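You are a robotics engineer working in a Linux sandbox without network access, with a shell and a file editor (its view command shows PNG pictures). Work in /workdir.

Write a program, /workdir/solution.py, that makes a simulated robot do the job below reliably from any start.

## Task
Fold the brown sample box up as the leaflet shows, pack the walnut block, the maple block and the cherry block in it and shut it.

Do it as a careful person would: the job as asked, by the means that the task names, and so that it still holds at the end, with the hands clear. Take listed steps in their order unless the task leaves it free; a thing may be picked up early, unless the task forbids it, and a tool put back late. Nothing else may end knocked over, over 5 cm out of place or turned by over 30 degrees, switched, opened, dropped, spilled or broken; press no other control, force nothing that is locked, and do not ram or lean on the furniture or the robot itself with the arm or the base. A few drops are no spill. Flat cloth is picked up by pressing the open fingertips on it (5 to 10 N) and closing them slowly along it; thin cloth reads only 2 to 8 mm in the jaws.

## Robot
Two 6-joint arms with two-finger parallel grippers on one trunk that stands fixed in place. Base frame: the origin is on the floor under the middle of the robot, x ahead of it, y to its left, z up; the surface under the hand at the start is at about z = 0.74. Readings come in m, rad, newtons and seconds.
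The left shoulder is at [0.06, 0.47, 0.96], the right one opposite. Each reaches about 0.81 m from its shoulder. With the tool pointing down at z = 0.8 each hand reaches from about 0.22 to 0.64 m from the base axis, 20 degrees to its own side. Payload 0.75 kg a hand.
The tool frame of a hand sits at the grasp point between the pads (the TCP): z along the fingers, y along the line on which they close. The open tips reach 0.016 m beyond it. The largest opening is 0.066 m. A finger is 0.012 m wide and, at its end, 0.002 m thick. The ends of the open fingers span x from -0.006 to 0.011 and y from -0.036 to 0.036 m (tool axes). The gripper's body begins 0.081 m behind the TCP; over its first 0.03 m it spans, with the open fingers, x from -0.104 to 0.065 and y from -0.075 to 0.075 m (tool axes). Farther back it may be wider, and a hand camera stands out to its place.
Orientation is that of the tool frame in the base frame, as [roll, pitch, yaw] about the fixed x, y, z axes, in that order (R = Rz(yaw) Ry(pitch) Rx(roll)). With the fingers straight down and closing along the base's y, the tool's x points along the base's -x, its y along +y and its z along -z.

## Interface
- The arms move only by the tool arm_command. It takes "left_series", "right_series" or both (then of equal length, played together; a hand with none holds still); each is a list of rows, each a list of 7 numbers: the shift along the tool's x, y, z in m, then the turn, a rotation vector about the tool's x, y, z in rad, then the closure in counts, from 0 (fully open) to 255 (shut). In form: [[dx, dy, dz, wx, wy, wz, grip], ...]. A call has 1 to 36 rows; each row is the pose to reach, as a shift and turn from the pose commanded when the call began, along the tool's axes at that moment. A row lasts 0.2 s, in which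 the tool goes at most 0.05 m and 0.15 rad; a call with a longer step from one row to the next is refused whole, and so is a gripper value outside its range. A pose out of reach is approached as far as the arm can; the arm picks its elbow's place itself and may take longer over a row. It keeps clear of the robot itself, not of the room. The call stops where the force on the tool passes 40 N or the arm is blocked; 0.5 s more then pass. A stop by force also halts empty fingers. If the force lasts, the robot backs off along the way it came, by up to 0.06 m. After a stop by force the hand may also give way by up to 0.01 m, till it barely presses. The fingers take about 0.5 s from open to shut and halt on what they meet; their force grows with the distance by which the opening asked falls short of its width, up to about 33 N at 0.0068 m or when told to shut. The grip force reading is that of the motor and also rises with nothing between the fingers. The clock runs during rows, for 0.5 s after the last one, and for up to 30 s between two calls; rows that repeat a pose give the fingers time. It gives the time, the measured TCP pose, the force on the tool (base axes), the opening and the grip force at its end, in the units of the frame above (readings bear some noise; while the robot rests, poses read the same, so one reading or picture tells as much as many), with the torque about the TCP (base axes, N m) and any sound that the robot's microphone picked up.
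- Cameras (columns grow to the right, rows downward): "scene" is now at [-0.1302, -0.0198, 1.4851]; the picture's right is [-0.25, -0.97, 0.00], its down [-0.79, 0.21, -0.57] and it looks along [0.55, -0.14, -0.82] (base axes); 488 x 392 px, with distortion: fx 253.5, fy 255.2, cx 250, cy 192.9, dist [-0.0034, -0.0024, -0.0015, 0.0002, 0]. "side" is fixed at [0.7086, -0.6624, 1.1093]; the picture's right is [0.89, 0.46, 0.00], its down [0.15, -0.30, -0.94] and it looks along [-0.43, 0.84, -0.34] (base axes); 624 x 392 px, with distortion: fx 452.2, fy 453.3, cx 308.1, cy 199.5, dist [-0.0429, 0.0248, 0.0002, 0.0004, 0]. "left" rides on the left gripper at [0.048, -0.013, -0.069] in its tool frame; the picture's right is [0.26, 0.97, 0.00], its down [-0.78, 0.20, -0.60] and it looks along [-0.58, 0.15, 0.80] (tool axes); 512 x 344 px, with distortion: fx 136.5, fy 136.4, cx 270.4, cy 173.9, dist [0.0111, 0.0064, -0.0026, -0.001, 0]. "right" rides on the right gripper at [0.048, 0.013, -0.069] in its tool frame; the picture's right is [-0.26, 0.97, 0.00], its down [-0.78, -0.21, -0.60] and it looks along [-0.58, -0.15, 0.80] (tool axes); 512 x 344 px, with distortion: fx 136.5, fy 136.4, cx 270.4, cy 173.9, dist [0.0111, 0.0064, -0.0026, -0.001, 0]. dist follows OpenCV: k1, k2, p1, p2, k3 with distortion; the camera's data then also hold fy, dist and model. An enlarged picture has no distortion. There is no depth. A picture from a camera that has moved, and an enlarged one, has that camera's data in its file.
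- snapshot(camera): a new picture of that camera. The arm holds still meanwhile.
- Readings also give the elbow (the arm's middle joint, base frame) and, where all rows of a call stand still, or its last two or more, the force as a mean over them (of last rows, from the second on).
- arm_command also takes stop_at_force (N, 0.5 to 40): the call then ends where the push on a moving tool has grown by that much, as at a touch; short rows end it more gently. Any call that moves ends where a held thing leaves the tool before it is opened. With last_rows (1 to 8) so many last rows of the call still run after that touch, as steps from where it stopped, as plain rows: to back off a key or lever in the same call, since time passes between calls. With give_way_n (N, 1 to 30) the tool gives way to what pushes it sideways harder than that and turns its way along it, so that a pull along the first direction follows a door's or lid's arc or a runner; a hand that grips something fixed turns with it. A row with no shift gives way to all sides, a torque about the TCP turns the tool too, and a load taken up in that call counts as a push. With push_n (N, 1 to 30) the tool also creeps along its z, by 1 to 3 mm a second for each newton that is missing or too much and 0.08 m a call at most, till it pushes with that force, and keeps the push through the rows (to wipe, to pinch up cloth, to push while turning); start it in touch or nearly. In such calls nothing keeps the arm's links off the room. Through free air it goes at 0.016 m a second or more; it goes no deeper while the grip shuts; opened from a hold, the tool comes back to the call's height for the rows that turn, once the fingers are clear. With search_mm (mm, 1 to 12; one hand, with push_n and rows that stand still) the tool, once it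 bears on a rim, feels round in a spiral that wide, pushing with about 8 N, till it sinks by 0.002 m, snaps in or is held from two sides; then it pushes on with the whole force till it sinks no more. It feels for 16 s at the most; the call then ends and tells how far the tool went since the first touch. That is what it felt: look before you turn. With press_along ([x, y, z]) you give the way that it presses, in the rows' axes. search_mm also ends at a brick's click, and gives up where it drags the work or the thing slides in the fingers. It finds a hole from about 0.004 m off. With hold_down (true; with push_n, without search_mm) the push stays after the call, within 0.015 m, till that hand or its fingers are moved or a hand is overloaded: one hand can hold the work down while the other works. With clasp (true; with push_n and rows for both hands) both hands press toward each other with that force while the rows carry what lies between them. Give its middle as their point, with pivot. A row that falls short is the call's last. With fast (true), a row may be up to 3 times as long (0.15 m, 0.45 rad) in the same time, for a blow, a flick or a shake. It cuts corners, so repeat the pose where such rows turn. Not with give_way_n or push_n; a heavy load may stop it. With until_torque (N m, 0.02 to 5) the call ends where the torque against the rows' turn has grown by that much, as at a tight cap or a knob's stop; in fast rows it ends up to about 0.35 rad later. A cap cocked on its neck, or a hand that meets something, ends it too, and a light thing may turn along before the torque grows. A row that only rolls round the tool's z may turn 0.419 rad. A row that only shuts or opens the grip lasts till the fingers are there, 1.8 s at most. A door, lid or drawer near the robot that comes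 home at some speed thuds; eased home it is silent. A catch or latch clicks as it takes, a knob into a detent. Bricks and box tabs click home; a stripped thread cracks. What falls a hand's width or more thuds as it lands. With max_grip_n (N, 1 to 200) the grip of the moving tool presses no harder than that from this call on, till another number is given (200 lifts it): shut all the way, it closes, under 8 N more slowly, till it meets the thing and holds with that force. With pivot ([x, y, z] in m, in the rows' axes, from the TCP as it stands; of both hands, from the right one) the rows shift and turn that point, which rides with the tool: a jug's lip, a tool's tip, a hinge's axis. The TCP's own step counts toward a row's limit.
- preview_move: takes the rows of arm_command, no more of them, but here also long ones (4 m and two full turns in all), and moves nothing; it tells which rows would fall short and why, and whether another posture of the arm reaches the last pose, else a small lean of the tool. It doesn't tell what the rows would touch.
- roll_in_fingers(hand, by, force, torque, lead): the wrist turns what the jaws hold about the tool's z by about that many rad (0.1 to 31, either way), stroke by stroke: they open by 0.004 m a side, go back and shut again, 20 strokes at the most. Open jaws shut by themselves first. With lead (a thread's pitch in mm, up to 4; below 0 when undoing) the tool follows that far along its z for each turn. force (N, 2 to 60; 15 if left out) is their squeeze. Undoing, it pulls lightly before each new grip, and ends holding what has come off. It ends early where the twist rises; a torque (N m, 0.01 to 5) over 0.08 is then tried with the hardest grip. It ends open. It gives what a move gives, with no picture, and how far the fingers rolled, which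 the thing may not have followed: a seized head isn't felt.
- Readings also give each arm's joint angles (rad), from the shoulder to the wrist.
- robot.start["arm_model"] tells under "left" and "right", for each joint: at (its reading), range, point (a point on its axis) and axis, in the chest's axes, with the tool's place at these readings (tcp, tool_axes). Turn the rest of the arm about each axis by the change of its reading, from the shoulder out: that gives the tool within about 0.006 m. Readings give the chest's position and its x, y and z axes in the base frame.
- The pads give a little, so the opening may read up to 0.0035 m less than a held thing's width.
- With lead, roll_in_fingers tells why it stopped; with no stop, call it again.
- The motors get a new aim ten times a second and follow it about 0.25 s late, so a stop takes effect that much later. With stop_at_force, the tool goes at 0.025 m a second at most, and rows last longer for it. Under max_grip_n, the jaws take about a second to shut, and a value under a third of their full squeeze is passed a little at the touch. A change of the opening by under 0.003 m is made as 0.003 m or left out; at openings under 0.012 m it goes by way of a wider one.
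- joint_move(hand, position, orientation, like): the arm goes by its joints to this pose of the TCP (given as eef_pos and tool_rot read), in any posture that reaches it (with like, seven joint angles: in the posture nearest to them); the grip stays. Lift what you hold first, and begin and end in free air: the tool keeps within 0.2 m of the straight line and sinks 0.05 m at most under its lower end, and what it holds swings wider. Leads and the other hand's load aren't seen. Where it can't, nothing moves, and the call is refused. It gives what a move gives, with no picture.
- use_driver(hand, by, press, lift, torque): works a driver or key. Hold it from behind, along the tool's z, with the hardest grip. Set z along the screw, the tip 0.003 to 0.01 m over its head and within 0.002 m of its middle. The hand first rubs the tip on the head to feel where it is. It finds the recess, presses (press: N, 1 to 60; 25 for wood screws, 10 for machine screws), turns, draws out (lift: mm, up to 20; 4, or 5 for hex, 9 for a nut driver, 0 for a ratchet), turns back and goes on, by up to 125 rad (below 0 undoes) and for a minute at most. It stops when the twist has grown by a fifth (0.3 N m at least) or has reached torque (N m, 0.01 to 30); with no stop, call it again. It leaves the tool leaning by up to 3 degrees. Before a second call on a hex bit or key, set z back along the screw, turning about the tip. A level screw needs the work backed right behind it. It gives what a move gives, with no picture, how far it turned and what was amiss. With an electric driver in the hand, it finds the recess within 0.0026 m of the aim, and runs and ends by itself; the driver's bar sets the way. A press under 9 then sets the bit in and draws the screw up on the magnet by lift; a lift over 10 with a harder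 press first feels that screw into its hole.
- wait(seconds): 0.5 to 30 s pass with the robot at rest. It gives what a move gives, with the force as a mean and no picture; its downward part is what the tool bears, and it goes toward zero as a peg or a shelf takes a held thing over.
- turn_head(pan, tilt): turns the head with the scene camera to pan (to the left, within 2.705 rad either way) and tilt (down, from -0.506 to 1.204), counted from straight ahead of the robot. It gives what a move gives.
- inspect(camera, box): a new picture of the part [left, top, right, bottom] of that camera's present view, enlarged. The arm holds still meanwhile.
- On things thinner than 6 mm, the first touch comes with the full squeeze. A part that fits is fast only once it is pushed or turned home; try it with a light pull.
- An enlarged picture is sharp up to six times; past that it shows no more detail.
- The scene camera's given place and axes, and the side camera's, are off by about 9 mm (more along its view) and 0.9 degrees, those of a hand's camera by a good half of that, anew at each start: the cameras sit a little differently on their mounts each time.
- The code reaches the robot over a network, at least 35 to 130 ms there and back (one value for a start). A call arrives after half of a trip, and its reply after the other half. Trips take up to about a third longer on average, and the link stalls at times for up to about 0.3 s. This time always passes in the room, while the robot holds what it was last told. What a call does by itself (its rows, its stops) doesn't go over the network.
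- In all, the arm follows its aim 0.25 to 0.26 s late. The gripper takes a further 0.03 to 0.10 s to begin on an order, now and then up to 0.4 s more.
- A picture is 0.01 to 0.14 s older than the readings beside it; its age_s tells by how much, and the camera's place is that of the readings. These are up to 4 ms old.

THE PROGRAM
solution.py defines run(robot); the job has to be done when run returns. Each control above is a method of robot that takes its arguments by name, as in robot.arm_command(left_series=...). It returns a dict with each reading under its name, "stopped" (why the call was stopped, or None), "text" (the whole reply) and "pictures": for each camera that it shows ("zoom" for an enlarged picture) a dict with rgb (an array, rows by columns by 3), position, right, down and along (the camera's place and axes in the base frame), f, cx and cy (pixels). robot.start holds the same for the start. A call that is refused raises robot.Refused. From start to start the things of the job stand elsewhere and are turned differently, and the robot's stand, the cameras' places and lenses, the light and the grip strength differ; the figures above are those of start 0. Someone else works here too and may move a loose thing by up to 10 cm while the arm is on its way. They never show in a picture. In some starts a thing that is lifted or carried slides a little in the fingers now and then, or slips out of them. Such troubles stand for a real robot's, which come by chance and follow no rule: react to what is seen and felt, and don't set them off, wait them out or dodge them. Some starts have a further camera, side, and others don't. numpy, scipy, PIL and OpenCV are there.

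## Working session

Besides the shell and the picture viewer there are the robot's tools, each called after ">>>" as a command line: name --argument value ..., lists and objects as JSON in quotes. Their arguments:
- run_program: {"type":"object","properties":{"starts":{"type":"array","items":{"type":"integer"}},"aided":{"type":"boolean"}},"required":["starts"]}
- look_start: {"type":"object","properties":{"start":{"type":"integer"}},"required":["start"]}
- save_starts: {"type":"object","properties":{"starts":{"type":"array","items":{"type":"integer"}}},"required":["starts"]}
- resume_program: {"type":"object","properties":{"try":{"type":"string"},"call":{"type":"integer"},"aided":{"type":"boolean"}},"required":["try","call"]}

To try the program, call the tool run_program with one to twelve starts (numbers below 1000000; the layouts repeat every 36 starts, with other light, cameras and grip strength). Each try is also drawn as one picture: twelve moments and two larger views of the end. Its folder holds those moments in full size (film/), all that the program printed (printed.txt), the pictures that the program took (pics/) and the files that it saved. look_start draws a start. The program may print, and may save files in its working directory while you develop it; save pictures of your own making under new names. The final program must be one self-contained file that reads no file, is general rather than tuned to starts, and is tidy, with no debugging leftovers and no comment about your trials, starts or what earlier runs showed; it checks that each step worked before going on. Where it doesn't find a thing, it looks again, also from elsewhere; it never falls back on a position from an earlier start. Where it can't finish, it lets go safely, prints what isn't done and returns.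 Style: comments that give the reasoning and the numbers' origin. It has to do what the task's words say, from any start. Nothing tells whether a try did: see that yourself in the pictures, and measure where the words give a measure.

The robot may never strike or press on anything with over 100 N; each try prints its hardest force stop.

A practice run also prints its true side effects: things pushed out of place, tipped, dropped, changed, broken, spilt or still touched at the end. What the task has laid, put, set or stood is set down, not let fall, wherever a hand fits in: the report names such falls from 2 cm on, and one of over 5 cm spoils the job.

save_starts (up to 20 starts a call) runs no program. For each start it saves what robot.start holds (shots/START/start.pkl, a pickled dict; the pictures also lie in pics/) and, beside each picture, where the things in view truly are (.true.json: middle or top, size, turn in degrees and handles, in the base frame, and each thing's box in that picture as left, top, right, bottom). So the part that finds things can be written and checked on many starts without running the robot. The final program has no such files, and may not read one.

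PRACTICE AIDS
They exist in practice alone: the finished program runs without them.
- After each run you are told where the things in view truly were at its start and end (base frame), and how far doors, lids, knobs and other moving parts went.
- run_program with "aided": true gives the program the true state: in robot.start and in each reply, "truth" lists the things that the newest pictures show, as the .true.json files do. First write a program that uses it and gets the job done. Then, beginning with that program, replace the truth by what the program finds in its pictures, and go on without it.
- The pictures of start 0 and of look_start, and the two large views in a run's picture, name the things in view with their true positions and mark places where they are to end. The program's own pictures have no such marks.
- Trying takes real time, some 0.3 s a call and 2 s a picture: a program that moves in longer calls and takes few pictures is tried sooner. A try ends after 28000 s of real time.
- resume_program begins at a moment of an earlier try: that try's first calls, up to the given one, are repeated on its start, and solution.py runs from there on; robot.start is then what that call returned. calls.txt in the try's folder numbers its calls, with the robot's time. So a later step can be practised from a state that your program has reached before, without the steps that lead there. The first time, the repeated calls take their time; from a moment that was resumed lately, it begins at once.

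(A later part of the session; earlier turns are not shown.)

```bash
cd /workdir && cat src/a_core.py src/b_box.py
```

```text
import contextlib
import functools
import itertools

import cv2
import numpy as np
from scipy.optimize import least_squares
from scipy.spatial import ConvexHull, cKDTree
from scipy.spatial.transform import Rotation

MM = 1e-3
TABLE = 0.74
UP = np.array([0, 0, 1.0])


class Setback(Exception):
    """Something unforeseen has happened; the step can be begun again."""


class Trouble(Exception):
    """A step has failed and cannot be put right."""


# ---------------------------------------------------------------- geometry

def unit(v):
    v = np.asarray(v, float)
    return v / (np.linalg.norm(v, axis=-1, keepdims=True) + 1e-12)


def rot(vector):
    return cv2.Rodrigues(np.asarray(vector, float))[0]


def rotvec(R):
    return Rotation.from_matrix(R).as_rotvec()


def rot_y(a):
    c, s = np.cos(a), np.sin(a)
    return np.array([[c, 0, s], [0, 1, 0], [-s, 0, c]])


def rot_z(a):
    c, s = np.cos(a), np.sin(a)
    return np.array([[c, -s, 0], [s, c, 0], [0, 0, 1]])


def pose(p=(0, 0, 0), R=np.eye(3)):
    T = np.eye(4)
    T[:3, :3], T[:3, 3] = R, p
    return T


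def inverse(T):
    return pose(-T[:3, :3].T @ T[:3, 3], T[:3, :3].T)


def twist(x):
    return pose(x[:3], rot(x[3:]))


def untwist(T):
    return np.r_[T[:3, 3], rotvec(T[:3, :3])]


def apply(T, points):
    return np.asarray(points) @ T[:3, :3].T + T[:3, 3]


def moved(T, shift):
    return pose(T[:3, 3] + shift, T[:3, :3])


def blend(A, B, s):
    return pose(A[:3, 3] * (1 - s) + B[:3, 3] * s, A[:3, :3] @ rot(s * rotvec(A[:3, :3].T @ B[:3, :3])))


def apart(A, B):
    """Distance and angle between two poses."""
    return np.linalg.norm(A[:3, 3] - B[:3, 3]), np.linalg.norm(rotvec(A[:3, :3].T @ B[:3, :3]))


def wrap(a, period=2 * np.pi):
    return (a + period / 2) % period - period / 2


def heading(degrees):
    return np.array([np.cos(np.radians(degrees)), np.sin(np.radians(degrees)), 0])


def lean(toward, by, jaws):
    """Tool axes of a hand that points down, is turned by `jaws` from its start
    orientation and then leans its body `by` toward a heading (all in degrees)."""
    return rot(np.radians(by) * heading(toward + 90)) @ rot_z(np.radians(jaws)) @ rot_y(np.pi)


# ---------------------------------------------------------------- the arms

# Link lengths and joint ranges are those of robot.start["arm_model"].
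UPPER_ARM, FOREARM, WRIST_TO_TCP = np.array([0.0596, 0, 0.3]), 0.3, 0.1998
JOINT_LOW = np.array([-3.054, -1.815, 0.035, -3.054, -1.833, -3.054])
JOINT_HIGH = np.array([3.054, 1.222, 3.107, 3.054, 2.199, 3.054])
# All plans place the middle of the fingertips, which lies here in the tool frame.
TIP = pose([0.0025, 0, 0.016])
OPEN = 0.066
# N m per rad of the joints' servos, from their sag under the arm's weight.
STIFFNESS = np.array([210, 280, 350, 80, 100, 30])


class Arm:
    """One arm: its kinematics, its calibration and a model of its soft joints."""

    def __init__(self, name):
        self.name = name
        self.sign = -1 if name == "left" else 1
        self.shoulder = np.array([0.06, -0.47 * self.sign, 0.96])
        self.offsets, self.shift, self.mount = np.zeros(6), np.zeros(3), np.eye(4)
        self.q = self.aim = self.goal = None
        self.width = self.opening = OPEN
        # A joint comes to rest short of its aim by sag + friction * (way it moved).
        # Both grow with the load: columns are 1 and the weight's torque.
        self.sag = np.array([[0, 0], [6, 2.8], [6, 0], [0, 6], [0, 10], [0, 0]]) * 1e-3
        self.friction = np.array([[2.5, 0], [12.5, 1], [9, 0], [5, 0], [5, 0], [3, 0]]) * 1e-3
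        self.rests, self.unsure = [], False

    def chain(self, q):
        """TCP pose, Jacobian and (shoulder, elbow, wrist) of the ideal arm."""
        s = self.sign
        R0 = rot_z(s * q[0])
        R1 = R0 @ rot_y(q[1])
        R2 = R1 @ rot_y(q[2])
        R4 = R2 @ rot_z(s * q[3]) @ rot_y(q[4])
        R5 = R4 @ rot_z(s * q[5])
        elbow = self.shoulder + R1 @ UPPER_ARM
        wrist = elbow + R2[:, 2] * FOREARM
        tcp = wrist + R5[:, 2] * WRIST_TO_TCP
        axes = np.array([s * R0[:, 2], R1[:, 1], R2[:, 1], s * R2[:, 2], R4[:, 1], s * R5[:, 2]])
        points = np.array([self.shoulder, self.shoulder, elbow, wrist, wrist, wrist])
        return pose(tcp, R5), np.vstack([np.cross(axes, tcp - points).T, axes.T]), points[1:4]

    def tip(self, q=None):
        """Where the fingertips truly are at these joint readings."""
        return moved(self.chain((self.q if q is None else q) + self.offsets)[0], self.shift) @ TIP

    def joints_for(self, tip, near=None):
        """The joint readings that put the fingertips there, or None if there are none."""
        T = moved(tip, -self.shift) @ inverse(TIP)
        wrist = T[:3, 3] - WRIST_TO_TCP * T[:3, 2] - self.shoulder
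        out, upper = np.hypot(*wrist[:2]), np.linalg.norm(UPPER_ARM)
        cosine = (wrist @ wrist - upper ** 2 - FOREARM ** 2) / (2 * upper * FOREARM)
        if abs(cosine) > 1:
            return None
        swing, bend, crank = np.arctan2(wrist[1], wrist[0]), np.arccos(cosine), np.arctan2(*UPPER_ARM[::2])
        rise = np.arctan2(out, wrist[2]) - np.arctan2(FOREARM * np.sin(bend), upper + FOREARM * cosine)
        M = (rot_z(swing) @ rot_y(rise + bend)).T @ T[:3, :3]
        s = self.sign
        options = [np.array([s * swing, rise - crank, bend + crank, s * np.arctan2(f * M[1, 2], f * M[0, 2]),
                             f * np.arccos(np.clip(M[2, 2], -1, 1)), s * np.arctan2(f * M[2, 1], -f * M[2, 0])])
                   - self.offsets for f in (1, -1)]
        q = options[0] if near is None else min(options, key=lambda o: np.abs(o - near).sum())
        return q if (q > JOINT_LOW + 0.03).all() and (q < JOINT_HIGH - 0.03).all() else None

    def load(self, q):
        """Rows of (1, torque of the arm's weight) for each joint; the masses are estimates."""
        T, J, (shoulder, elbow, wrist) = self.chain(q)
        masses = np.array([0.8, 0.73, 0.11, 0.6])
        centres = np.array([shoulder + 0.7 * (elbow - shoulder), elbow + 0.63 * (wrist - elbow),
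                            wrist + 0.04 * T[:3, 2], wrist + 0.11 * T[:3, 2] - 0.015 * T[:3, 0]])
        torque = np.zeros(6)
        for j, (point, first) in enumerate([(shoulder, 0), (elbow, 1), (wrist, 2), (wrist, 2), (wrist, 3)], 1):
            torque[j] = J[3:, j] @ np.cross(masses[first:] @ (centres[first:] - point), [0, 0, -9.81])
        return np.column_stack([np.ones(6), torque])

    def play(self, q):
        """Sag and half the width of the friction's dead band at this posture."""
        load = self.load(q)
        return (self.sag * load).sum(1), (self.friction * np.abs(load)).sum(1)

    def learn(self, way):
        """Take in where the joints came to rest after a free move, and refit sag and friction."""
        sag, friction = self.play(self.q)
        self.rests.append((self.q - self.aim, way, self.load(self.q)))
        errors, ways, loads = (np.array(x) for x in zip(*self.rests[-40:]))
        for j in range(6):
            rows = np.abs(ways[:, j]) > 0.99
            load, w = loads[rows, j], ways[rows, j]
            left = errors[rows, j] - load @ self.sag[j] + w * (np.abs(load) @ self.friction[j])
            A = np.column_stack([np.ones(len(w)), -w])
            change = np.linalg.solve(A.T @ A + 1.5 * np.eye(2), A.T @ left)
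            self.sag[j, 0] += change[0]
            self.friction[j, 0] = max(self.friction[j, 0] + change[1], 1e-3)

    def read(self, reply):
        q = np.delete(reply[self.name + "_joint angles"], 2)
        T, J, _ = self.chain(q)
        # The position is read ten times as finely as the angles, so it refines them.
        self.q = q + np.linalg.pinv(J[:3]) @ (reply[self.name + "_eef_pos"] - T[:3, 3])
        self.width = reply[self.name + "_gripper_width"]
        self.force = np.array(reply[self.name + "_ft_force"])

    def aims(self, postures, pushes):
        """The aims that take the joints through these postures, pushing with these forces."""
        way, last, aims = self.way, self.planned, []
        for q, push in zip(postures, pushes):
            # A joint counts as having turned round after 3 mrad; less would only chatter.
            way = np.clip(way + (q - last) / 0.0015, -1, 1)
            sag, friction = self.play(q)
            torque = self.chain(q)[1][:3].T @ push
            aims.append(np.clip(q - sag + friction * way + torque / STIFFNESS, JOINT_LOW + 0.004, JOINT_HIGH - 0.004))
            last = q
        return aims, way


def rest(arm):
    return pose([0.32, -0.40 * arm.sign, 1.0], lean(0, 0, 0))


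class Point:
    """A waypoint: fingertip pose, jaw opening, push in N, and the step per 0.2 s row on the way to it."""

    def __init__(self, tip, opening=None, push=(0, 0, 0), step=0.02, dwell=0, by_joints=False):
        self.tip, self.opening, self.push = tip, opening, np.array(push, float)
        self.step, self.dwell, self.by_joints = step, dwell, by_joints


class Body:
    """The robot's two arms, moved along waypoints in true coordinates."""

    def __init__(self, robot):
        self.robot = robot
        self.left, self.right = self.arms = Arm("left"), Arm("right")
        self.heard = ""
        self.read(robot.start)
        for arm in self.arms:
            self.take_up(arm)

    def read(self, reply):
        self.reply = reply
        for arm in self.arms:
            arm.read(reply)

    @staticmethod
    def rows(arm, points):
        """Posture, opening and push for each row of a path that begins where the arm is."""
        q, opening, push, rows = arm.planned, arm.opening, arm.push, []
        for point in points:
            start, q_start = arm.tip(q), q
            distance, angle = apart(start, point.tip)
            # Turning about the tips swings the wrist, 0.2 m up, so it counts as a way too.
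            count = max(distance / point.step, angle / min(0.11, point.step / 0.1), 1)
            if point.by_joints:
                q_end = arm.joints_for(point.tip)
                if q_end is None:
                    raise Trouble(f"the {arm.name} hand cannot reach {point.tip[:3, 3].round(3)}")
                count = max(count, np.abs(q_end - q).max() / 0.13)
            count = int(np.ceil(count))
            new_opening = opening if point.opening is None else point.opening
            for s in np.arange(1, count + 1) / count:
                new = q_start + s * (q_end - q_start) if point.by_joints else arm.joints_for(blend(start, point.tip, s), q)
                if new is None or np.abs(new - q).max() > 1:
                    raise Trouble(f"the {arm.name} hand cannot go straight to {point.tip[:3, 3].round(3)}")
                q = new
                rows.append((q, opening + s * (new_opening - opening), push + s * (point.push - push)))
            opening, push = new_opening, point.push
            rows += rows[-1:] * point.dwell
        return rows

    def move(self, paths, learn=False, **options):
        """Play the paths ({arm: waypoints}) together; returns why they were stopped, or None."""
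        plans, ways = {}, {}
        for arm, points in paths.items():
            postures, openings, pushes = zip(*self.rows(arm, points))
            aims, ways[arm] = arm.aims(postures, pushes)
            plan, last = [], arm.aim
            for aim, opening in zip(aims, openings):
                # Crossing the dead band may make a row longer than is allowed: split it.
                distance, angle = apart(arm.chain(last)[0], arm.chain(aim)[0])
                parts = int(max(distance / 0.047, angle / 0.14)) + 1
                plan += [(last + (aim - last) * (k + 1) / parts, opening) for k in range(parts)]
                last = aim
            plans[arm], arm.push, arm.planned, arm.way = plan, pushes[-1], postures[-1], ways[arm]
        length = max(map(len, plans.values()))
        for first in range(0, length, 36):
            series = {}
            for arm, plan in plans.items():
                part = (plan + plan[-1:] * length)[first:min(first + 36, length)]
                back = inverse(arm.chain(arm.aim)[0])
                series[arm.name + "_series"] = [
                    untwist(back @ arm.chain(aim)[0]).tolist() + [int(round(255 * (1 - opening / OPEN)))]
                    for aim, opening in part]
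                arm.aim, arm.opening = part[-1]
            self.read(self.robot.arm_command(**series, **options))
            self.heard += self.reply["text"]
            short = "out of reach" in self.reply["text"]
            if self.reply["stopped"] or short:
                for arm in self.arms:
                    self.take_up(arm)
                    arm.unsure = True
                return self.reply["stopped"] or "out of reach"
        for arm in plans if learn else ():
            if apart(arm.tip(), arm.tip(arm.planned))[0] > 0.012:
                arm.unsure = True
            if not arm.unsure:
                arm.learn(ways[arm])
        return None

    def take_up(self, arm):
        """After a stop the robot aims both hands at the poses it measured."""
        arm.aim, arm.planned, arm.push, arm.way = arm.q.copy(), arm.q.copy(), np.zeros(3), np.zeros(6)

    def fix_aim(self, arm, tip):
        """Go by joint_move, the one absolute command, after which the arm's aim is known exactly."""
        q = arm.joints_for(tip)
        T = arm.chain(q)[0]
        self.read(self.robot.joint_move(hand=arm.name, position=T[:3, 3].tolist(), like=np.insert(q, 2, 0).tolist(),
                                        orientation=Rotation.from_matrix(T[:3, :3]).as_euler("xyz").tolist()))
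        self.take_up(arm)
        arm.aim, arm.unsure = q, False


# ---------------------------------------------------------------- the box

CARD = 3 * MM


def mirrored(half):
    return half + [(-x, y) for x, y in half[::-1]]


def cut():
    """The flat blank as measured in enlarged pictures: for each panel its parent, a point of its
    crease, the heading from there across the panel, and its corners. In mm from the middle
    of the floor, with y toward the lid. Creases lie at half the card's thickness."""
    panels = {
        "floor": (None, (0, 0), 0, mirrored([(81.5, -81.5), (81.5, 81.5)])),
        "front wall": ("floor", (0, -81.5), -90, mirrored([(82.5, -126.5), (82.5, -81.5)])),
        "wall top": ("front wall", (0, -126.5), -90, mirrored([(78.6, -133.3), (78.6, -126.5)])),
        "inner wall": ("wall top", (0, -133.3), -90, mirrored([(76, -176.1), (78.3, -133.3)])),
        "back wall": ("floor", (0, 81.5), 90, mirrored([(82.5, 81.5), (82.5, 126.5)])),
        "lid": ("back wall", (0, 126.5), 90, mirrored([(77.8, 126.5), (77.8, 279.2)])),
        "flap": ("lid", (0, 279.2), 90, mirrored([(72.7, 279.2), (61.2, 316)]))}
    far = {
        "side": ("floor", (81.5, 0), 0, [(81.5, -78.6), (126.6, -78.6), (126.6, 78.6), (81.5, 78.6)]),
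        "front ear": ("side", (104.5, -78.3), -90, [(84.2, -136.7), (114.8, -136.7), (124.7, -116.9), (124.7, -78.3), (84.2, -78.3)]),
        "back ear": ("side", (104.5, 78.3), 90, [(84.2, 78.3), (124.7, 78.3), (124.7, 110.3), (114.8, 130.6), (84.2, 130.6)]),
        "wing": ("lid", (77, 215), 0, [(77, 133.3), (84.2, 134.4), (92.3, 139.8), (102.2, 151.5), (114.4, 172.4), (114.4, 258.4), (77, 272.4)])}
    for name, (parent, (x, y), out, corners) in far.items():
        panels["far " + name] = ("far " + parent if parent in far else parent, (x, y), out, corners)
        panels["near " + name] = ("near " + parent if parent in far else parent, (-x, y), 180 - out, [(-a, b) for a, b in corners[::-1]])
    return panels


PANELS = cut()
FLAT = {name: pose(np.r_[point, 0] * MM, rot_z(np.radians(out))) for name, (_, point, out, _) in PANELS.items()}
CORNERS = {name: apply(inverse(FLAT[name]), np.c_[panel[3], np.zeros(len(panel[3]))] * MM) for name, panel in PANELS.items()}
LID = ("lid", "flap", "far wing", "near wing")
DEPTH = {name: corners[:, 0].max() / MM for name, corners in CORNERS.items()}


def on_table(x, y, yaw, height=CARD / 2):
    return pose([x, y, TABLE + height], rot_z(yaw))


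def yaw_of(T):
    return np.arctan2(T[1, 0], T[0, 0])


class Box:
    """Where the box's floor lies and how far each crease is folded, in degrees."""

    def __init__(self, place, angles=()):
        self.place = place
        self.angles = {**dict.fromkeys(PANELS, 0.0), **dict(angles)}

    def crease(self, name):
        """Frame on a panel's crease: x runs on from the parent, z is the parent's inside."""
        parent = PANELS[name][0]
        return self.place if parent is None else self.panel(parent) @ inverse(FLAT[parent]) @ FLAT[name]

    def panel(self, name):
        return self.crease(name) @ pose(R=rot_y(-np.radians(self.angles[name])))

    def corners(self, name):
        return apply(self.panel(name), CORNERS[name])

    def at(self, x, y, height=3):
        """The point at x, y mm in the floor's frame and so many mm over the table."""
        return apply(self.place, np.array([x, y, height]) * MM - [0, 0, CARD / 2])

    def away_from(self, other):
        return max(np.linalg.norm(self.at(0, y) - other.at(0, y)) for y in (-130, 270))


def cos_sin(degrees):
    return np.cos(np.radians(degrees)), np.sin(np.radians(degrees))


def turn(crease, degrees):
    """The motion that folds by so many degrees about a crease."""
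    return crease @ pose(R=rot_y(-np.radians(degrees))) @ inverse(crease)


def set_after(peak):
    """The angle at which a crease stays after it was bent to `peak` degrees (measured on this card)."""
    return 0.58 * peak - 7


def across(crease, u, z, width, tilt=0, aside=0, flip=1):
    """Fingertip pose with the jaws closing across a crease. The low corner of the outer finger's
    end lies at (u, z) mm from the crease. The hand leans outward by `tilt` degrees and toward
    the crease's y by `aside`; `flip` says whether the tool's y points outward."""
    c, s = cos_sin(tilt)
    out, down = np.array([c, 0, -s]), np.array([-s, 0, -c])
    R = rot(-np.radians(aside) * out) @ np.column_stack([np.cross(flip * out, down), flip * out, down])
    corner = width / 2 * out + 6 * np.clip(aside / 5, -1, 1) * np.sign(R[1, 0]) * R[:, 0]
    return crease @ pose((np.array([u, 0, z]) - corner) * MM, R)


def outline(place, half, step=0.01):
    """Points that cover a rectangle on the table."""
    x, y = np.meshgrid(*(np.linspace(-h, h, int(2 * h / step) + 2) for h in half[:2]))
    return apply(place, np.column_stack([x.ravel(), y.ravel(), 0 * x.ravel()]))[:, :2]


def footprint(place):
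    """Points that cover the flat blank."""
    return np.vstack([outline(place @ pose([0, y * MM, 0]), np.array(half) * MM)
                      for y, half in ((-3, (127, 134)), (203, (115, 70)), (68, (78, 248)))])


def gap(a, b):
    return cKDTree(a).query(b)[0].min()


BLOCKS = ("walnut", "maple", "cherry")
LYING, ON_EDGE = np.array([100, 36, 18]) * MM, np.array([100, 18, 36]) * MM
CUBE = np.array(list(itertools.product((-0.5, 0.5), repeat=3)))


class Block:
    """A block's middle and turn, and its length, width and height as it lies."""

    def __init__(self, place, size=LYING):
        self.place, self.size = place, size

    def corners(self):
        return apply(self.place, CUBE * self.size)

    def footprint(self):
        return outline(self.place, self.size / 2)
```

```bash
cd /workdir && sed -n 1,330p src/d_job.py
```

```text
# ---------------------------------------------------------------- the job

# Here both arms reach all creases, and a hand at the near ones clears the robot's deck.
WORK_X, WORK_Y = 0.39, -0.108
# N m that a crease 150 mm long takes while it gives way.
CREASE_TORQUE = 0.24
# mm from the front crease to the inner wall's edge, and m that the jaws read on the finished front wall at most.
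FRONT, DOUBLE_WALL = DEPTH["front wall"] + DEPTH["wall top"] + DEPTH["inner wall"], 0.0105


class Hands:
    """What the two hands do, whatever they work on."""

    def __init__(self, robot):
        self.robot, self.body = robot, Body(robot)
        self.left, self.right = self.arms = self.body.arms
        self.box, self.blocks, self.leaflet = None, {}, None

    def other(self, arm):
        return self.right if arm is self.left else self.left

    def move(self, paths, **options):
        stopped = self.body.move(paths, **options)
        if stopped:
            raise Setback(stopped)

    def safe_height(self, arm):
        """Over this height a hand clears the box; the right one never has to pass over the open lid."""
        if not self.box:
            return 0.9
        skip = LID if arm is self.right and 10 < self.box.angles["back wall"] and self.box.angles["lid"] < 30 else ()
        return max(self.box.corners(name)[:, 2].max() for name in PANELS if name not in skip) + 0.045

    def rise(self, *arms):
        """Take the hands straight up till they are over everything, or as far as they reach."""
        paths = {}
        for arm in arms:
            tip = arm.tip(arm.planned)
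            way = max(self.safe_height(arm) - tip[2, 3], 0.006)
            while way > 0.006 and arm.joints_for(moved(tip, way * UP)) is None:
                way -= 0.005
            # The push is let off first, or the rising fingers would drag the box along.
            paths[arm] = [Point(moved(tip, 0.002 * UP), step=0.0011), Point(moved(tip, way * UP), step=0.015)]
        self.move(paths, max_grip_n=200)

    def travel(self, goals, opening=None):
        """Bring hands that are in free air over their goals."""
        for arm in goals:
            if arm.unsure:
                self.body.fix_aim(arm, moved(arm.tip(), 0.02 * UP))
        self.move({arm: [Point(moved(tip, UP * max(self.safe_height(arm) - tip[2, 3], 0)), opening, step=0.04, by_joints=True)]
                   for arm, tip in goals.items()}, learn=True)

    def approach(self, goals, opening):
        """Travel to the box. Unless a hand holds it, someone may have moved it meanwhile."""
        self.travel(goals, opening)
        if all(arm in goals or arm.tip()[2, 3] > TABLE + 0.07 for arm in self.arms):
            before = self.box
            self.look()
            if self.box.away_from(before) > 0.005:
                raise Setback("the box was moved")

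    def retire(self, *arms):
        """Put hands aside, where they hide nothing from the head's camera."""
        self.travel({arm: rest(arm) for arm in arms})

    def back_off(self):
        """Let go and draw both hands out along their fingers, whatever they were at."""
        for arm in self.arms:
            tip = arm.tip()
            if tip[2, 3] < self.safe_height(arm) + 0.03:
                with contextlib.suppress(Setback, Trouble):
                    self.move({arm: [Point(tip, min(arm.width + 0.012, OPEN), dwell=3)]}, max_grip_n=200)
                    self.move({arm: [Point(tip @ pose([0, 0, -0.035]), step=0.008)]})
                with contextlib.suppress(Setback, Trouble):
                    self.rise(arm)

    def attempt(self, action):
        """Run an action and end with the hands aside; False if it met a setback."""
        try:
            action()
            self.retire(*self.arms)
            return True
        except Setback as setback:
            print("setback:", setback)
            self.back_off()
            self.retire(*self.arms)
            return False

    @staticmethod
    def easiest(arm, options, lift=0.07):
        """Of equally good paths (lists of tip poses) the one in reach that rolls the wrist least."""
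        rated = []
        for tips in options:
            postures = [arm.joints_for(moved(tip, height * UP)) for tip in tips for height in (0, lift)]
            if all(q is not None and q[2] > 0.5 for q in postures):
                rated.append((np.abs(np.array(postures)[:, 5]).max(), len(rated), tips))
        return min(rated)[2] if rated else None

    def set_down(self, goals, force):
        """Set shut fingertips down at their goals and leave them pressing."""
        self.move({arm: [Point(moved(tip, 0.006 * UP), step=0.015), Point(tip, push=-force * UP, step=0.003)]
                   for arm, tip in goals.items()})

    def press(self, goals, force):
        self.approach(goals, 0.0)
        self.set_down(goals, force)


class Carrier(Hands):
    """Handling of the blocks."""

    def grips(self, arm, block, goal, lift=0.07):
        """Tip poses for holding a block across its width where it lies and at a goal, or None."""
        for by in range(0, 31, 5):
            # The lower corner of the fingertips stays 7 mm over the block's underside.
            height = 0.007 + 0.006 * np.sin(np.radians(by)) - block.size[2] / 2
            holds = [pose([0, 0, height], lean(0, way * by, jaws)) for way in (1, -1) for jaws in (0, 180)]
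            options = [[block.place @ hold, goal @ pose(R=rot_z(end)) @ hold] for hold in holds for end in (0, np.pi)]
            tips = self.easiest(arm, [tips for tips in options if all(map(self.off_leaflet, tips))], lift)
            if tips:
                return tips
        return None

    def off_leaflet(self, tip):
        """Whether an open hand at this pose is clear of the leaflet, which leans back by 30 degrees."""
        corners = apply(tip, np.array([(0, 42, 0), (0, -42, 0), (20, 80, -97), (20, -80, -97), (-20, 80, -97),
                                       (-20, -80, -97), (-104, 20, -115), (-104, -20, -115), (66, 0, -80)]) * MM)
        foot, low, high = self.leaflet
        beside = (corners[:, 1] < low - 0.05) | (corners[:, 1] > high + 0.05)
        return (beside | (corners[:, 0] < foot - 0.015 + 0.4 * (corners[:, 2] - TABLE))).all()

    def work_area(self):
        """Points that cover all places where the box will lie."""
        work = on_table(WORK_X, WORK_Y, 0)
        return np.vstack([footprint(blend(self.box.place, work, s)) for s in (0, 0.33, 0.67, 1)]
                         + [footprint(on_table(WORK_X, 0.015, 0))])

    def other_blocks(self, name):
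        return np.vstack([block.footprint() for other, block in self.blocks.items() if other != name])

    def parking(self, name):
        """Free spots right of the work area. From there the blocks get into the box without passing over its lid."""
        taken, block = np.vstack([self.work_area(), self.other_blocks(name)]), self.blocks[name]
        # The table is 1.17 m wide, and the leaflet stands at its middle.
        edge = np.mean(self.leaflet[1:]) - 0.585
        spots = [on_table(x, y, 0, block.size[2] / 2) for y in np.arange(-0.3, edge + 0.06, -0.01) for x in (0.52, 0.38)]
        return [spot for spot in spots if gap(taken, outline(spot, block.size / 2)) > 0.036][:4]

    def relay(self, name):
        """Free spots in the middle, where the right hand can take over from the left; those on the bare table first."""
        block, card, others = self.blocks[name], footprint(self.box.place), self.other_blocks(name)
        bare, covered = [], []
        for x, y, yaw in itertools.product(np.arange(0.38, 0.53, 0.02), (0, -0.03, 0.03, -0.06), (0, np.pi / 2)):
            spot = on_table(x, y, yaw, block.size[2] / 2)
            area = outline(spot, block.size / 2)
            if gap(others, area) > 0.035 and area[:, 0].max() < self.leaflet[0] - 0.02:
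                if gap(card, area) > 0.012:
                    bare.append(spot)
                else:
                    covered.append(moved(spot, CARD * UP))
        parking = self.parking(name)[:1]
        return (spot for spot in bare + covered if parking and self.grips(self.right, Block(spot, block.size), parking[0]))

    def pull(self, name):
        """Draw a block that is too far out toward the nearer arm, with a fingertip on its top."""
        block = self.blocks[name]
        top = block.place[:3, 3] + UP * (block.size[2] / 2 + 0.002)
        arm = min(self.arms, key=lambda a: np.linalg.norm(a.shoulder - top))
        toward = np.degrees(np.arctan2(*(arm.shoulder - top)[1::-1]))
        others = np.vstack([footprint(self.box.place), self.other_blocks(name)])
        ways = [0.05 * heading(toward + turn) for turn in (0, -25, 25, -50, 50)]
        way = max(ways, key=lambda w: min(gap(others, block.footprint() + w[:2]), 0.02))
        # A finger near the leading edge would tip the block up, so it bears behind the middle.
        top = top - 0.36 * block.size[1] * unit(way)
        for by in range(20, 56, 5):
            tips = self.easiest(arm, [[pose(p, lean(toward, by, toward + 180)) for p in (top, top + way)]])
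            if tips:
                self.travel({arm: tips[0]}, 0.0)
                shift = self.block_shift(name, arm)
                tips = [shift @ tip for tip in tips]
                self.set_down({arm: tips[0]}, 8)
                self.move({arm: [Point(tips[1], push=-8 * UP + 3 * unit(way), step=0.006)]})
                return self.rise(arm)
        raise Trouble(f"the {name} block is out of reach")

    def pick(self, name, arm, tip):
        """Take hold of a block and lift it a little; returns where the hand took it."""
        self.travel({arm: moved(tip, 0.07 * UP)}, OPEN)
        tip = self.block_shift(name, arm) @ tip
        self.move({arm: [Point(moved(tip, 0.02 * UP), step=0.015), Point(tip, step=0.006)]})
        self.move({arm: [Point(tip, 0.0, dwell=4)]}, max_grip_n=25)
        self.check_grip(name, arm)
        return tip

    def check_grip(self, name, arm):
        if abs(arm.width + 0.001 - self.blocks[name].size[1]) > 0.005:
            raise Setback(f"the {name} block is not in the fingers")

    def put(self, name, arm, tip):
        self.move({arm: [Point(moved(tip, 0.006 * UP), step=0.012), Point(moved(tip, -0.001 * UP), step=0.003, dwell=1)]})
        self.move({arm: [Point(arm.tip(arm.planned), self.blocks[name].size[1] + 0.005, dwell=2)]})
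        self.rise(arm)

    def carry(self, name, arm, start, end):
        """Move a block on the table, just high enough to clear the others."""
        start = self.pick(name, arm, start)
        self.move({arm: [Point(moved(start, 0.03 * UP), step=0.012), Point(moved(end, 0.03 * UP), step=0.025, by_joints=True)]})
        self.check_grip(name, arm)
        self.put(name, arm, end)

    def clear_block(self, todo):
        """One move toward clearing the work area: the right hand parks, the left one relays, or a far block is drawn in."""
        for arm, spots in ((self.right, self.parking), (self.left, self.relay)):
            for name in sorted(todo, key=lambda n: np.linalg.norm(self.blocks[n].place[:3, 3] - arm.shoulder)):
                for spot in spots(name):
                    tips = self.grips(arm, self.blocks[name], spot)
                    if tips:
                        self.carry(name, arm, *tips)
                        self.blocks[name] = Block(spot, self.blocks[name].size)
                        return
        self.pull(min(todo, key=lambda name: self.blocks[name].place[0, 3]))

    def clear_table(self):
        """The blank has to be pulled out to where the blocks lie, so they are put aside first."""
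        for _ in range(16):
            self.find_blocks()
            area = self.work_area()
            todo = [name for name, block in self.blocks.items()
                    if block.place[1, 3] > -0.3 or gap(area, block.footprint()) < 0.02]
            if not todo:
                return
            self.attempt(lambda: self.clear_block(todo))
        raise Trouble("the blocks could not be put aside")

    def packed(self, name):
        """Whether a block lies on the floor, clear of where the wings and the flap will go."""
        corners = apply(inverse(self.box.place), self.blocks[name].corners())
        return (np.abs(corners[:, :2]) < [0.074, 0.069]).all() and corners[:, 2].max() < 0.041

    def pack_block(self, name, x):
        block = self.blocks[name]
        slot = self.box.place @ pose([x * MM, 0.002, (CARD + block.size[2]) / 2], rot_z(np.pi / 2))
        for arm in (self.right, self.left):
            # The block passes 12 mm over the wall, or over the lid where only the left hand reaches it.
            lift = self.safe_height(arm) - TABLE - 0.034
            tips = self.grips(arm, block, slot, lift + 0.02)
            if tips:
                break
        else:
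            return self.pull(name)
        start, end = self.pick(name, arm, tips[0]), tips[1]
        way = [Point(moved(start, lift * UP), step=0.012)]
        if arm is self.right and start[1, 3] < self.box.at(0, -170)[1]:
            before = moved(end, -0.17 * self.box.place[:3, 1])
            self.move({arm: [Point(moved(start, 0.025 * UP), step=0.012), Point(moved(before, 0.025 * UP), step=0.025, by_joints=True)]})
            self.check_grip(name, arm)
            way = [Point(moved(before, lift * UP), step=0.012)]
        self.move({arm: way + [Point(moved(end, lift * UP), step=0.025, by_joints=True)]})
        self.check_grip(name, arm)
        self.put(name, arm, end)
        self.blocks[name] = Block(slot, block.size)

    def pack(self):
        """Side by side; the middle one goes in last, as the fingers have no room between a block and a wall."""
        slots = dict(zip(BLOCKS, (43, -43, 0)))
        for _ in range(10):
            self.look()
            self.find_blocks()
            todo = [name for name in BLOCKS if not self.packed(name)]
            if not todo:
                return
            self.attempt(lambda: self.pack_block(todo[0], slots[todo[0]]))
        raise Trouble("not all blocks are in the box")


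class Folder(Carrier):
    """Ways to move the box and to bend its creases."""

    def hold(self, arm, x, y, most=30, force=21):
        """Pin the box to the table. The hand leans out of the other's way, with its big camera behind it."""
        for by in range(most, -1, -5):
            tip = pose(self.box.at(x, y, 5), self.box.place[:3, :3] @ lean(-90 * arm.sign, by, -90 * arm.sign))
            q = arm.joints_for(tip)
            if q is not None and q[4] > 0.5:
                return self.press({arm: tip}, force)
        raise Trouble(f"the box is out of the {arm.name} hand's reach")

    def poke(self, arm, points):
        """Poses of a shut hand at these points, leaning to its own side as little as reach allows."""
        for by in range(15, 46, 5):
            tips = self.easiest(arm, [[pose(p, lean(-90 * arm.sign, by, 90 * arm.sign)) for p in points]])
            if tips:
                return tips
        return None

    def slide(self, there):
        """Slide the flat blank under two fingertips; each takes the first of its spots in reach."""
        paths = {}
        for arm, rows in ((self.left, (220, 180)), (self.right, (-50, -10))):
            for spot in itertools.product((0, 30, 60, 100), rows):
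                ends = [box.at(*spot, 5) for box in (self.box, there)]
                if arm not in paths and ends[0][0] > 0.26 and self.poke(arm, ends):
                    paths[arm] = self.poke(arm, ends)
        if len(paths) < 2:
            raise Trouble("the blank is out of reach")
        self.press({arm: tips[0] for arm, tips in paths.items()}, 10)
        ways = {arm: tips[1][:3, 3] - tips[0][:3, 3] for arm, tips in paths.items()}
        longest = max(np.linalg.norm(way) for way in ways.values())
        # Card slides on the table with a friction of 0.4.
        self.move({arm: [Point(blend(*paths[arm], s), push=-10 * UP + 4 * unit(ways[arm]), step=1)
                         for s in np.linspace(0, 1, int(longest / 0.006) + 3)] for arm in paths})
        self.box = Box(there.place, self.box.angles)
        self.rise(*self.arms)

    def drag(self, there, wall):
        """Slide the box by a standing wall."""
        arm = self.right if self.box.place[1, 3] + there.place[1, 3] < 0 else self.left
        motion = there.place @ inverse(self.box.place)
        self.pinch(arm, wall, 0, [lambda tip: motion @ tip])
        self.box = Box(there.place, self.box.angles)
        self.let_go(arm)
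        self.rise(arm)

    def settle(self, y, within):
        """Bring the box to lie square, with its floor's middle at this y."""
        there = Box(on_table(WORK_X, y, 0))
        walls = [wall for wall in ("near side", "far side") if self.box.angles[wall] > 60]
```

```bash
cd /workdir && sed -n 330,660p src/d_job.py
```

```text
        walls = [wall for wall in ("near side", "far side") if self.box.angles[wall] > 60]
        for _ in range(5):
            if self.box.away_from(there) < within:
                return
            self.attempt(lambda: self.drag(there, walls[0]) if walls else self.slide(there))
            self.look()
        raise Trouble("the box could not be brought to the work place")

    def until(self, name, angle, action, y=WORK_Y, within=0.012, tries=4):
        """Repeat an action, with the box at y, till the panel is seen to stay at this angle or over."""
        for _ in range(tries):
            if self.box.angles[name] >= angle:
                return
            self.settle(y, within)
            self.attempt(action)
            self.look(name)
        if self.box.angles[name] < angle:
            raise Trouble(f"the {name} does not stay folded")

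    def plan(self, arm, path, least=0):
        """`path(aside)` for the least lean toward the shoulder at which the arm is not stretched out."""
        for stretch in (0.75, 0.45):
            for aside in range(least, 36, 5):
                points = path(aside)
                tips = [point.tip for point in points] + [moved(point.tip, 0.06 * UP) for point in (points[0], points[-1])]
                postures = [arm.joints_for(tip) for tip in tips]
                if all(q is not None and q[2] > stretch and q[4] > 0.25 for q in postures):
                    return points
        raise Trouble(f"the box is out of the {arm.name} hand's reach")

    def stance(self, arm, name, along, back=0, face=1):
        """The frame at a spot on a crease (or `back` mm behind it), and a function that places the hand in it."""
        crease = self.box.crease(name)
        lengthwise = int(abs(crease[0, 0]) > 0.7)
        crease = moved(crease, (self.box.place[:3, lengthwise] * along - crease[:3, 0] * back) * MM)
        toward = np.sign((arm.shoulder - crease[:3, 3]) @ crease[:3, 1])
        # The hand's small camera faces the other hand or, with the jaws along the box, the robot.
        facing = np.array([0, face * arm.sign, 0]) if lengthwise else np.array([-1, 0, 0])
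        flip = np.sign(across(crease, 0, 0, 0)[:3, 0] @ facing)
        return crease, lambda u, z, width, tilt, aside: across(crease, u, z, width, tilt, aside * toward, flip)

    def push_over(self, arm, name, along, depth, start, peak, stay=0, back=0, grip=7):
        """Take a panel from `start` to `peak` degrees with the outer finger, and let it spring back.
        No finger gets under a low edge, so the jaw presses on it and lifts it by friction till it is steep."""
        crease, hand = self.stance(arm, name, along, back)
        out, force, lever = crease[:3, 0], 1.6 * grip, depth - 14
        low = min(depth * cos_sin(start)[1], 14)

        def point(angle, aside):
            c, s = cos_sin(angle)
            late = 1 if start > 35 else np.clip((angle - 45) / 25, 0, 1)
            under = low + (14 - low) * late
            u, z = (depth * c - 0.14 * under, depth * s - under) if angle < 82 else (lever * c, lever * s)
            bend = CREASE_TORQUE * min((angle - start) / 14, 1) / ((depth if angle < 82 else lever) * MM)
            push = late * bend * (c * UP - s * out) + (1 - late) * ((bend - force * s) / max(c, 0.3) * UP - force * out)
            return Point(hand(u + 1.5 * s, z - 1.5 * c, 56 - 12 * late, 8, aside), push=push, step=0.008)

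        angles = np.linspace(start, peak, int(np.radians(peak - start) * depth / 5) + 2)
        first, *arc = self.plan(arm, lambda aside: [point(angle, aside) for angle in angles])
        beside = moved(first.tip, out * (0.006 if start > 35 else 0))
        touch = -4 * UP * (low < 14)
        self.travel({arm: beside}, OPEN)
        self.move({arm: [Point(moved(beside, 0.006 * UP), step=0.012), Point(beside, push=touch, step=0.003)]})
        self.move({arm: [Point(beside, 0.056, 0.3 * first.push + touch, dwell=1),
                         Point(first.tip, 0.044, first.push + touch, dwell=3)]}, max_grip_n=grip)
        self.move({arm: arc})
        if stay:
            # A crease that is held bent for half a minute stays up to 12 degrees farther over.
            self.robot.wait(seconds=stay)
        self.move({arm: [Point(p.tip, step=0.01) for p, angle in zip(arc, angles[1:]) if angle > set_after(peak)][::-2]})
        self.move({arm: [Point(moved(arm.tip(arm.planned), 0.005 * out), OPEN, dwell=1)]}, max_grip_n=200)
        self.rise(arm)

    def sweep(self, name, arm, spot, along, peak, stay=0, depth=None):
        """Fold a panel that stands off the table, while the other hand pins its parent."""
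        self.hold(self.other(arm), *spot)
        self.look()
        self.push_over(arm, name, along, depth or DEPTH[name], self.box.angles[name], peak, stay)
        self.rise(self.other(arm))

    def pinch(self, arm, wall, along, motions, least=0, face=-1, push=0):
        """Take a standing wall by its faces and move it as `motions` (functions of the hand's pose) say."""
        angle, reach = self.box.angles[wall], DEPTH[wall] - 22
        c, s = cos_sin(angle)
        hand = self.stance(arm, wall, along, face=face)[1]

        def path(aside):
            tip = hand(reach * c - 3.4 * (wall == "front wall"), reach * s - 2, 0, 90 - angle, aside)
            return [Point(tip, step=0.012)] + [Point(motion(tip), push=-push * UP, step=0.012) for motion in motions]

        first, *rest_of_path = self.plan(arm, path, least)
        self.approach({arm: first.tip}, 0.034)
        self.move({arm: [first]})
        self.move({arm: [Point(first.tip, 0.0, dwell=4)]}, max_grip_n=25)
        # Shut jaws read 0 mm, and 2 mm on a single card.
        if not 0.0008 < arm.width < 0.012:
            raise Setback(f"the {wall} is not in the fingers")
        self.move({arm: rest_of_path})

    def let_go(self, arm):
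        tip = arm.tip(arm.planned)
        self.move({arm: [Point(tip, dwell=1), Point(tip, 0.034, dwell=1), Point(tip @ pose([0, 0, -0.035]), step=0.012)]},
                  max_grip_n=200)

    def tip_over(self, name, spot, arm, wall, along, by=42, follow=1.0):
        """First bend of a flat panel: one hand pins it, while the other raises the box by a wall."""
        self.hold(self.other(arm), *spot, 25)
        crease = self.box.crease(name)

        def tipped(angle, tip):
            return pose((turn(crease, -angle) @ tip)[:3, 3], (turn(crease, -follow * angle) @ tip)[:3, :3])

        angles = np.r_[np.linspace(0, by, 8)[1:], np.linspace(by, set_after(by), 5)[1:]]
        self.pinch(arm, wall, along, [functools.partial(tipped, angle) for angle in angles])
        self.let_go(arm)
        self.rise(*self.arms)


class Job(Folder):
    """The leaflet's steps. Card springs back by nearly half, so each panel is bent well past its place."""

    def lever_up(self):
        """First bend of the far side: it is pinned, and the rest of the blank is raised by the opposite edge."""
        self.hold(self.right, 97, 30, 15)
        self.push_over(self.left, "near side", 30, 163 + DEPTH["near side"], 0, 45, back=163)
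        self.rise(self.right)

    def far_side(self):
        self.until("far side", 7, self.lever_up)
        self.until("far side", 79, lambda: self.sweep("far side", self.right, (-15, 35), -45, 166, 30))

    def near_side(self):
        self.until("near side", 7, lambda: self.tip_over("near side", (-97, 55), self.right, "far side", -25))
        self.until("near side", 79, lambda: self.sweep("near side", self.right, (22, 35), -45, 160, 30))

    def swing_ear(self, name, arm, peak=163):
        """Push an ear round its upright crease with shut fingers that reach 15 mm under its top edge.
        The other hand holds its side wall, which would else lean in and wedge the ear's foot on the card."""
        wall, holder = PANELS[name][0], self.other(arm)
        # Held at 86 degrees, the wall keeps the ear's end 4 mm higher than an upright one would.
        lean_out = turn(self.box.crease(wall), min(86 - self.box.angles[wall], 0))
        self.pinch(holder, wall, 38 * arm.sign, [lambda tip: lean_out @ tip], 30, 1, 8)
        self.look()
        crease = moved(self.box.crease(name), self.box.panel(wall)[:3, 0] * 0.02)
        start = self.box.angles[name]

        def point(angle, clear, aside):
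            R = self.box.place[:3, :3] @ lean(-90 * arm.sign, aside, -90 * arm.sign)
            ear = crease @ pose(R=rot_y(-np.radians(angle)))
            # There the shut fingers are 22 mm wide and 15 mm thick.
            half = np.abs(ear[:3, 2] @ R[:, :2]) @ [11, 7.5] + 1.5
            tip = pose(apply(ear, np.array([33, 0, -half - clear]) * MM), R) @ pose([0, 0, 0.015])
            return Point(tip, push=2.5 * ear[:3, 2] * (clear == 0), step=0.008)

        there, back = np.linspace(start, peak, 17), np.linspace(peak, set_after(peak), 6)[1:]
        path = self.plan(arm, lambda aside: [point(start, 10, aside)] + [point(a, 0, aside) for a in there]
                         + [point(a, 5, aside) for a in back], 25)
        self.travel({arm: path[0].tip}, 0.0)
        self.move({arm: path[:18]})
        self.robot.wait(seconds=3)
        self.move({arm: path[18:]})
        self.rise(arm)
        self.let_go(holder)
        self.rise(holder)

    def ears(self):
        for end, arm in (("front", self.right), ("back", self.left)):
            for name in (f"near {end} ear", f"far {end} ear"):
                self.until(name, 76, lambda: self.swing_ear(name, arm), -0.04, 0.02)

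    def roll_over(self):
        """Push the inner wall over the ears with the inner finger, while the outer one backs the front wall."""
        arm = self.right
        self.hold(self.left, 0, 50)
        self.look()
        crease, hand = self.stance(arm, "front wall", 45)
        out = crease[:3, 0]

        def point(u, z, width, tilt=0, push=(0, 0, 0), shut=False):
            """A waypoint with the inner finger's end at (u, z) mm from the front wall's crease."""
            c, s = cos_sin(tilt)
            return Point(hand(u + width * c, z - width * s, width, tilt, 0), 0.0 if shut else width * MM, push, step=0.006)

        up, over, down = [], [], []
        for angle in np.linspace(self.box.angles["front wall"] - 6, 90, 12):
            c, s = cos_sin(angle)
            up.append(point(FRONT * c + 3.5, FRONT * s - 18, 40, 20, 3 * (c * UP - s * out)))
        for angle in np.linspace(0, 90, 10)[1:]:
            c, s = cos_sin(angle)
            over.append(point(-32 * s + 3.5 * c, 45 + 32 * c + 1.5 * s, 40, 20, -8 * (c * out + s * UP) - 2 * out))
        # The finger works down the wall's face to near its edge, for the longest lever. The tabs meet the floor at 66 degrees.
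        for angle in np.linspace(0, 66, 12)[1:]:
            c, s = cos_sin(angle)
            lever, tilt = min(30 + angle / 4.5, 41), 20 * max(1 - angle / 50, 0)
            inward = 6.8 + lever * c + 1.5 * s
            down.append(point(-inward, 44 - lever * s + 1.5 * c, (inward + 2.5) / cos_sin(tilt)[0], tilt, -(2 + 5 * c) * UP))
        self.travel({arm: up[0].tip}, 0.04)
        self.move({arm: up + over})
        for _ in range(3):
            self.move({arm: down})
            # Lifting while the jaws shut takes the load off the tabs, which else would jam on the floor.
            self.move({arm: [point(-16, 7, 18, 0, 4 * out, True)] * 2 + [point(-9, 8, 11, 0, 4 * (out + UP), True)] * 4})
            if arm.width > DOUBLE_WALL:
                self.move({arm: [point(-9, 8, 11, 0, 6 * out + lift * UP, True) for lift in (12, 12, -3, -3) * 3]})
            if arm.width < DOUBLE_WALL:
                return self.seat_tabs(point(-8.3, 7, 10, shut=True))
            self.move({arm: [point(-35, 9, 38), point(-37, 25, 40), over[-1]]})
        raise Setback("the inner wall does not go down")

    def seat_tabs(self, squeeze):
        """The tabs are a push fit: the right hand keeps them over their slots, the left presses on the wall's top."""
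        self.body.heard = ""
        self.move({self.right: [squeeze] * 6}, max_grip_n=8)
        for y, force in ((-76, 24), (-78, 28), (-74, 30)):
            self.rise(self.left)
            top = pose(self.box.at(-62, y, 47), self.box.place[:3, :3] @ lean(140, 38, 50))
            self.press({self.left: top}, 10)
            self.move({self.left: [Point(top, push=-force * UP, dwell=3)]})
            self.move({self.right: [squeeze] * 6}, max_grip_n=5)
            if self.body.heard.count("click") >= 2:
                break
        self.move({self.right: [Point(squeeze.tip, 0.03, dwell=2)]}, max_grip_n=200)
        self.rise(*self.arms)

    def front_up(self):
        # This panel is so long that friction on its edge lifts it straight off the table.
        self.until("front wall", 35, lambda: self.sweep("front wall", self.right, (0, 45), 0, 92, depth=FRONT), -0.04)

    def front_roll(self):
        self.until("inner wall", 80, self.roll_over, -0.04, tries=1)

    def wings(self):
        self.until("near wing", 7, lambda: self.tip_over("near wing", (-90, 185), self.right, "far side", 45))
        self.until("far wing", 7, lambda: self.tip_over("far wing", (90, 185), self.right, "near side", 45))
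        self.until("near wing", 82, lambda: self.sweep("near wing", self.left, (22, 165), 27, 170, 10))
        self.until("far wing", 82, lambda: self.sweep("far wing", self.left, (-15, 165), 27, 170, 5))

    def flap(self):
        """The flap is left at about 70 degrees: its spring against the inner wall is all that keeps the lid shut."""
        self.until("flap", 6, lambda: self.tip_over("flap", (0, 294), self.right, "front wall", 0, 36, 0.7), -0.125, 0.02)
        self.until("flap", 60, lambda: self.sweep("flap", self.left, (-40, 176), 42, 128), -0.125, 0.02)

    def hold_front(self):
        self.press({self.right: pose(self.box.at(0, -77, 48), self.box.place[:3, :3] @ lean(-90, 40, 0))}, 18)
        self.look()

    def lift_lid(self, by=62):
        """First bend of the back wall: the flap serves as a handle to raise the lid by."""
        self.hold_front()
        crease, start = self.box.crease("back wall"), self.box.angles["back wall"]
        # The lid's own crease gives by 15 degrees meanwhile, which is lost on the back wall.
        angles = np.r_[np.linspace(start, by, 8)[1:], np.linspace(by, set_after(by - 15), 5)[1:]] - start
        self.pinch(self.left, "flap", 0, [functools.partial(np.matmul, turn(crease, angle)) for angle in angles])
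        self.let_go(self.left)
        self.box.angles["back wall"] = set_after(by - 15)
        self.rise(*self.arms)

    def on_lid(self, back, lid, clear=0, short=18):
        """A shut finger on the lid's outside, `short` mm from its end, when the two creases are at these angles."""
        panel = Box(self.box.place, {"back wall": back, "lid": lid}).panel("lid")
        R = self.box.place[:3, :3] @ lean(90, 50, 90)
        # While the lid is flatter than the finger, its end rides on the finger's side as on a ramp.
        ramp = max(1.5 + short * (panel[:3, 2] @ R[:, 2]) / min(panel[:3, 0] @ R[:, 2], -0.5), 0)
        half = 1.5 + 6 * abs(panel[:3, 2] @ R[:, 0]) + ramp + clear
        return pose(apply(panel, np.array([DEPTH["lid"] - short, 0, -half]) * MM), R)

    def raise_lid(self, clear):
        """Get a finger behind the lid's end and push it up till the back wall stands against the ears."""
        back, lid = self.box.angles["back wall"], self.box.angles["lid"]
        first = self.on_lid(back, lid, clear)
        outside = first @ pose([0, 0, -0.045])
        self.travel({self.left: outside}, 0.0)
        arc = [self.on_lid(back + s * (91 - back), lid + s * (max(lid, 18) - lid)) for s in np.linspace(0, 1, 12)]
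        self.move({self.left: [Point(outside, step=0.015), Point(first, step=0.01)] + [Point(tip, step=0.015) for tip in arc]})

    def back_up(self):
        self.hold_front()
        self.raise_lid(9)
        self.robot.wait(seconds=3)
        self.move({self.left: [Point(self.on_lid(a, 0, 5), step=0.015) for a in np.linspace(90, 38, 7)]
                   + [Point(self.on_lid(38, 0, 5) @ pose([0, 0, -0.045]), step=0.012)]})
        self.box.angles.update({"back wall": set_after(90), "lid": 6})
        self.rise(*self.arms)

    def back_wall(self):
        self.until("back wall", 12, self.lift_lid, 0.015, 0.015)
        self.until("back wall", 33, self.back_up, 0.015, 0.015)

    def astride(self, lid, flap, width=46, lever=25):
        """The right hand astride the lid's end: one fingertip on the lid, the other on the flap's outside."""
        c, s = cos_sin(flap)
        toe = np.array([lever * c + 1.5 * s, 0, lever * s - 1.5 * c])
        slope = np.arcsin((toe[2] + 1.5) / width)
        middle = toe - width / 2 * np.array([np.cos(slope), 0, np.sin(slope)])
        crease = Box(self.box.place, {"back wall": 90, "lid": lid}).crease("flap")
        return pose(apply(crease, middle * MM), self.box.place[:3, :3] @ lean(-90, np.degrees(slope) + lid - 90, 0))

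    def tuck(self):
        """The left hand brings the lid down and then backs the box, while the right one guides the flap in."""
        left, right = self.arms
        self.hold_front()
        rear, start = self.box.place[:3, 1], self.box.angles["flap"]
        self.raise_lid(20)
        self.move({left: [Point(self.on_lid(91, lid, 0, 18 + 1.55 * (lid - 18)), step=0.01)
                          for lid in np.linspace(np.clip(self.box.angles["lid"], 18, 58), 58, 10)]})
        holding, first = right.tip(right.planned), self.astride(68, start - 16)
        over = moved(first, 0.06 * UP)
        self.move({right: [Point(moved(holding, 0.002 * UP), step=0.001), Point(holding @ pose([0, 0, -0.05]), step=0.012),
                           Point(moved(over, -0.06 * rear), 0.046), Point(over), Point(first, step=0.008)]}, max_grip_n=200)
        stop = pose(self.box.at(0, 88, 32), self.box.place[:3, :3] @ lean(90, 35, 90))
        self.move({left: [Point(left.tip(left.planned) @ pose([0, 0, -0.03]), step=0.01), Point(moved(stop, 0.025 * rear + 0.05 * UP)),
                          Point(moved(stop, 0.012 * rear), step=0.012), Point(stop, step=0.004)]})
        # The flap's edge clears the inner wall from 96 degrees on, and is 8 mm inside with the lid at 79.
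        states = [*zip(np.linspace(68, 71, 12), np.linspace(start - 16, 110, 12)), *((lid, 110) for lid in np.linspace(71, 80, 8))]
        pushes = [0.13 * max(flap - start, 0) * rear for _, flap in states]
        self.move({right: [Point(self.astride(*state), push=push, step=1) for state, push in zip(states, pushes)],
                   left: [Point(stop, push=-push, step=1) for push in pushes]})
        self.move({right: [Point(moved(self.astride(80, 92), 0.001 * UP), step=0.002)], left: [Point(moved(stop, 0.008 * rear), step=0.002)]})
        home = pose(self.box.at(0, -63, 48.5), self.box.place[:3, :3] @ lean(-90, 0, 0))
        self.move({right: [Point(moved(home, 0.022 * UP), step=0.005), Point(home, push=-UP, step=0.004, dwell=2)]})
        # The creases lose part of their spring while the lid is kept down.
        self.robot.wait(seconds=30)
        self.move({right: [Point(moved(home, 0.01 * UP), step=0.002)]})
        self.box.angles.update({"back wall": 90, "lid": 90, "flap": 88})
        self.rise(*self.arms)

    def shut(self):
        self.until("lid", 86, self.tuck, 0.015, 0.025, tries=1)
```

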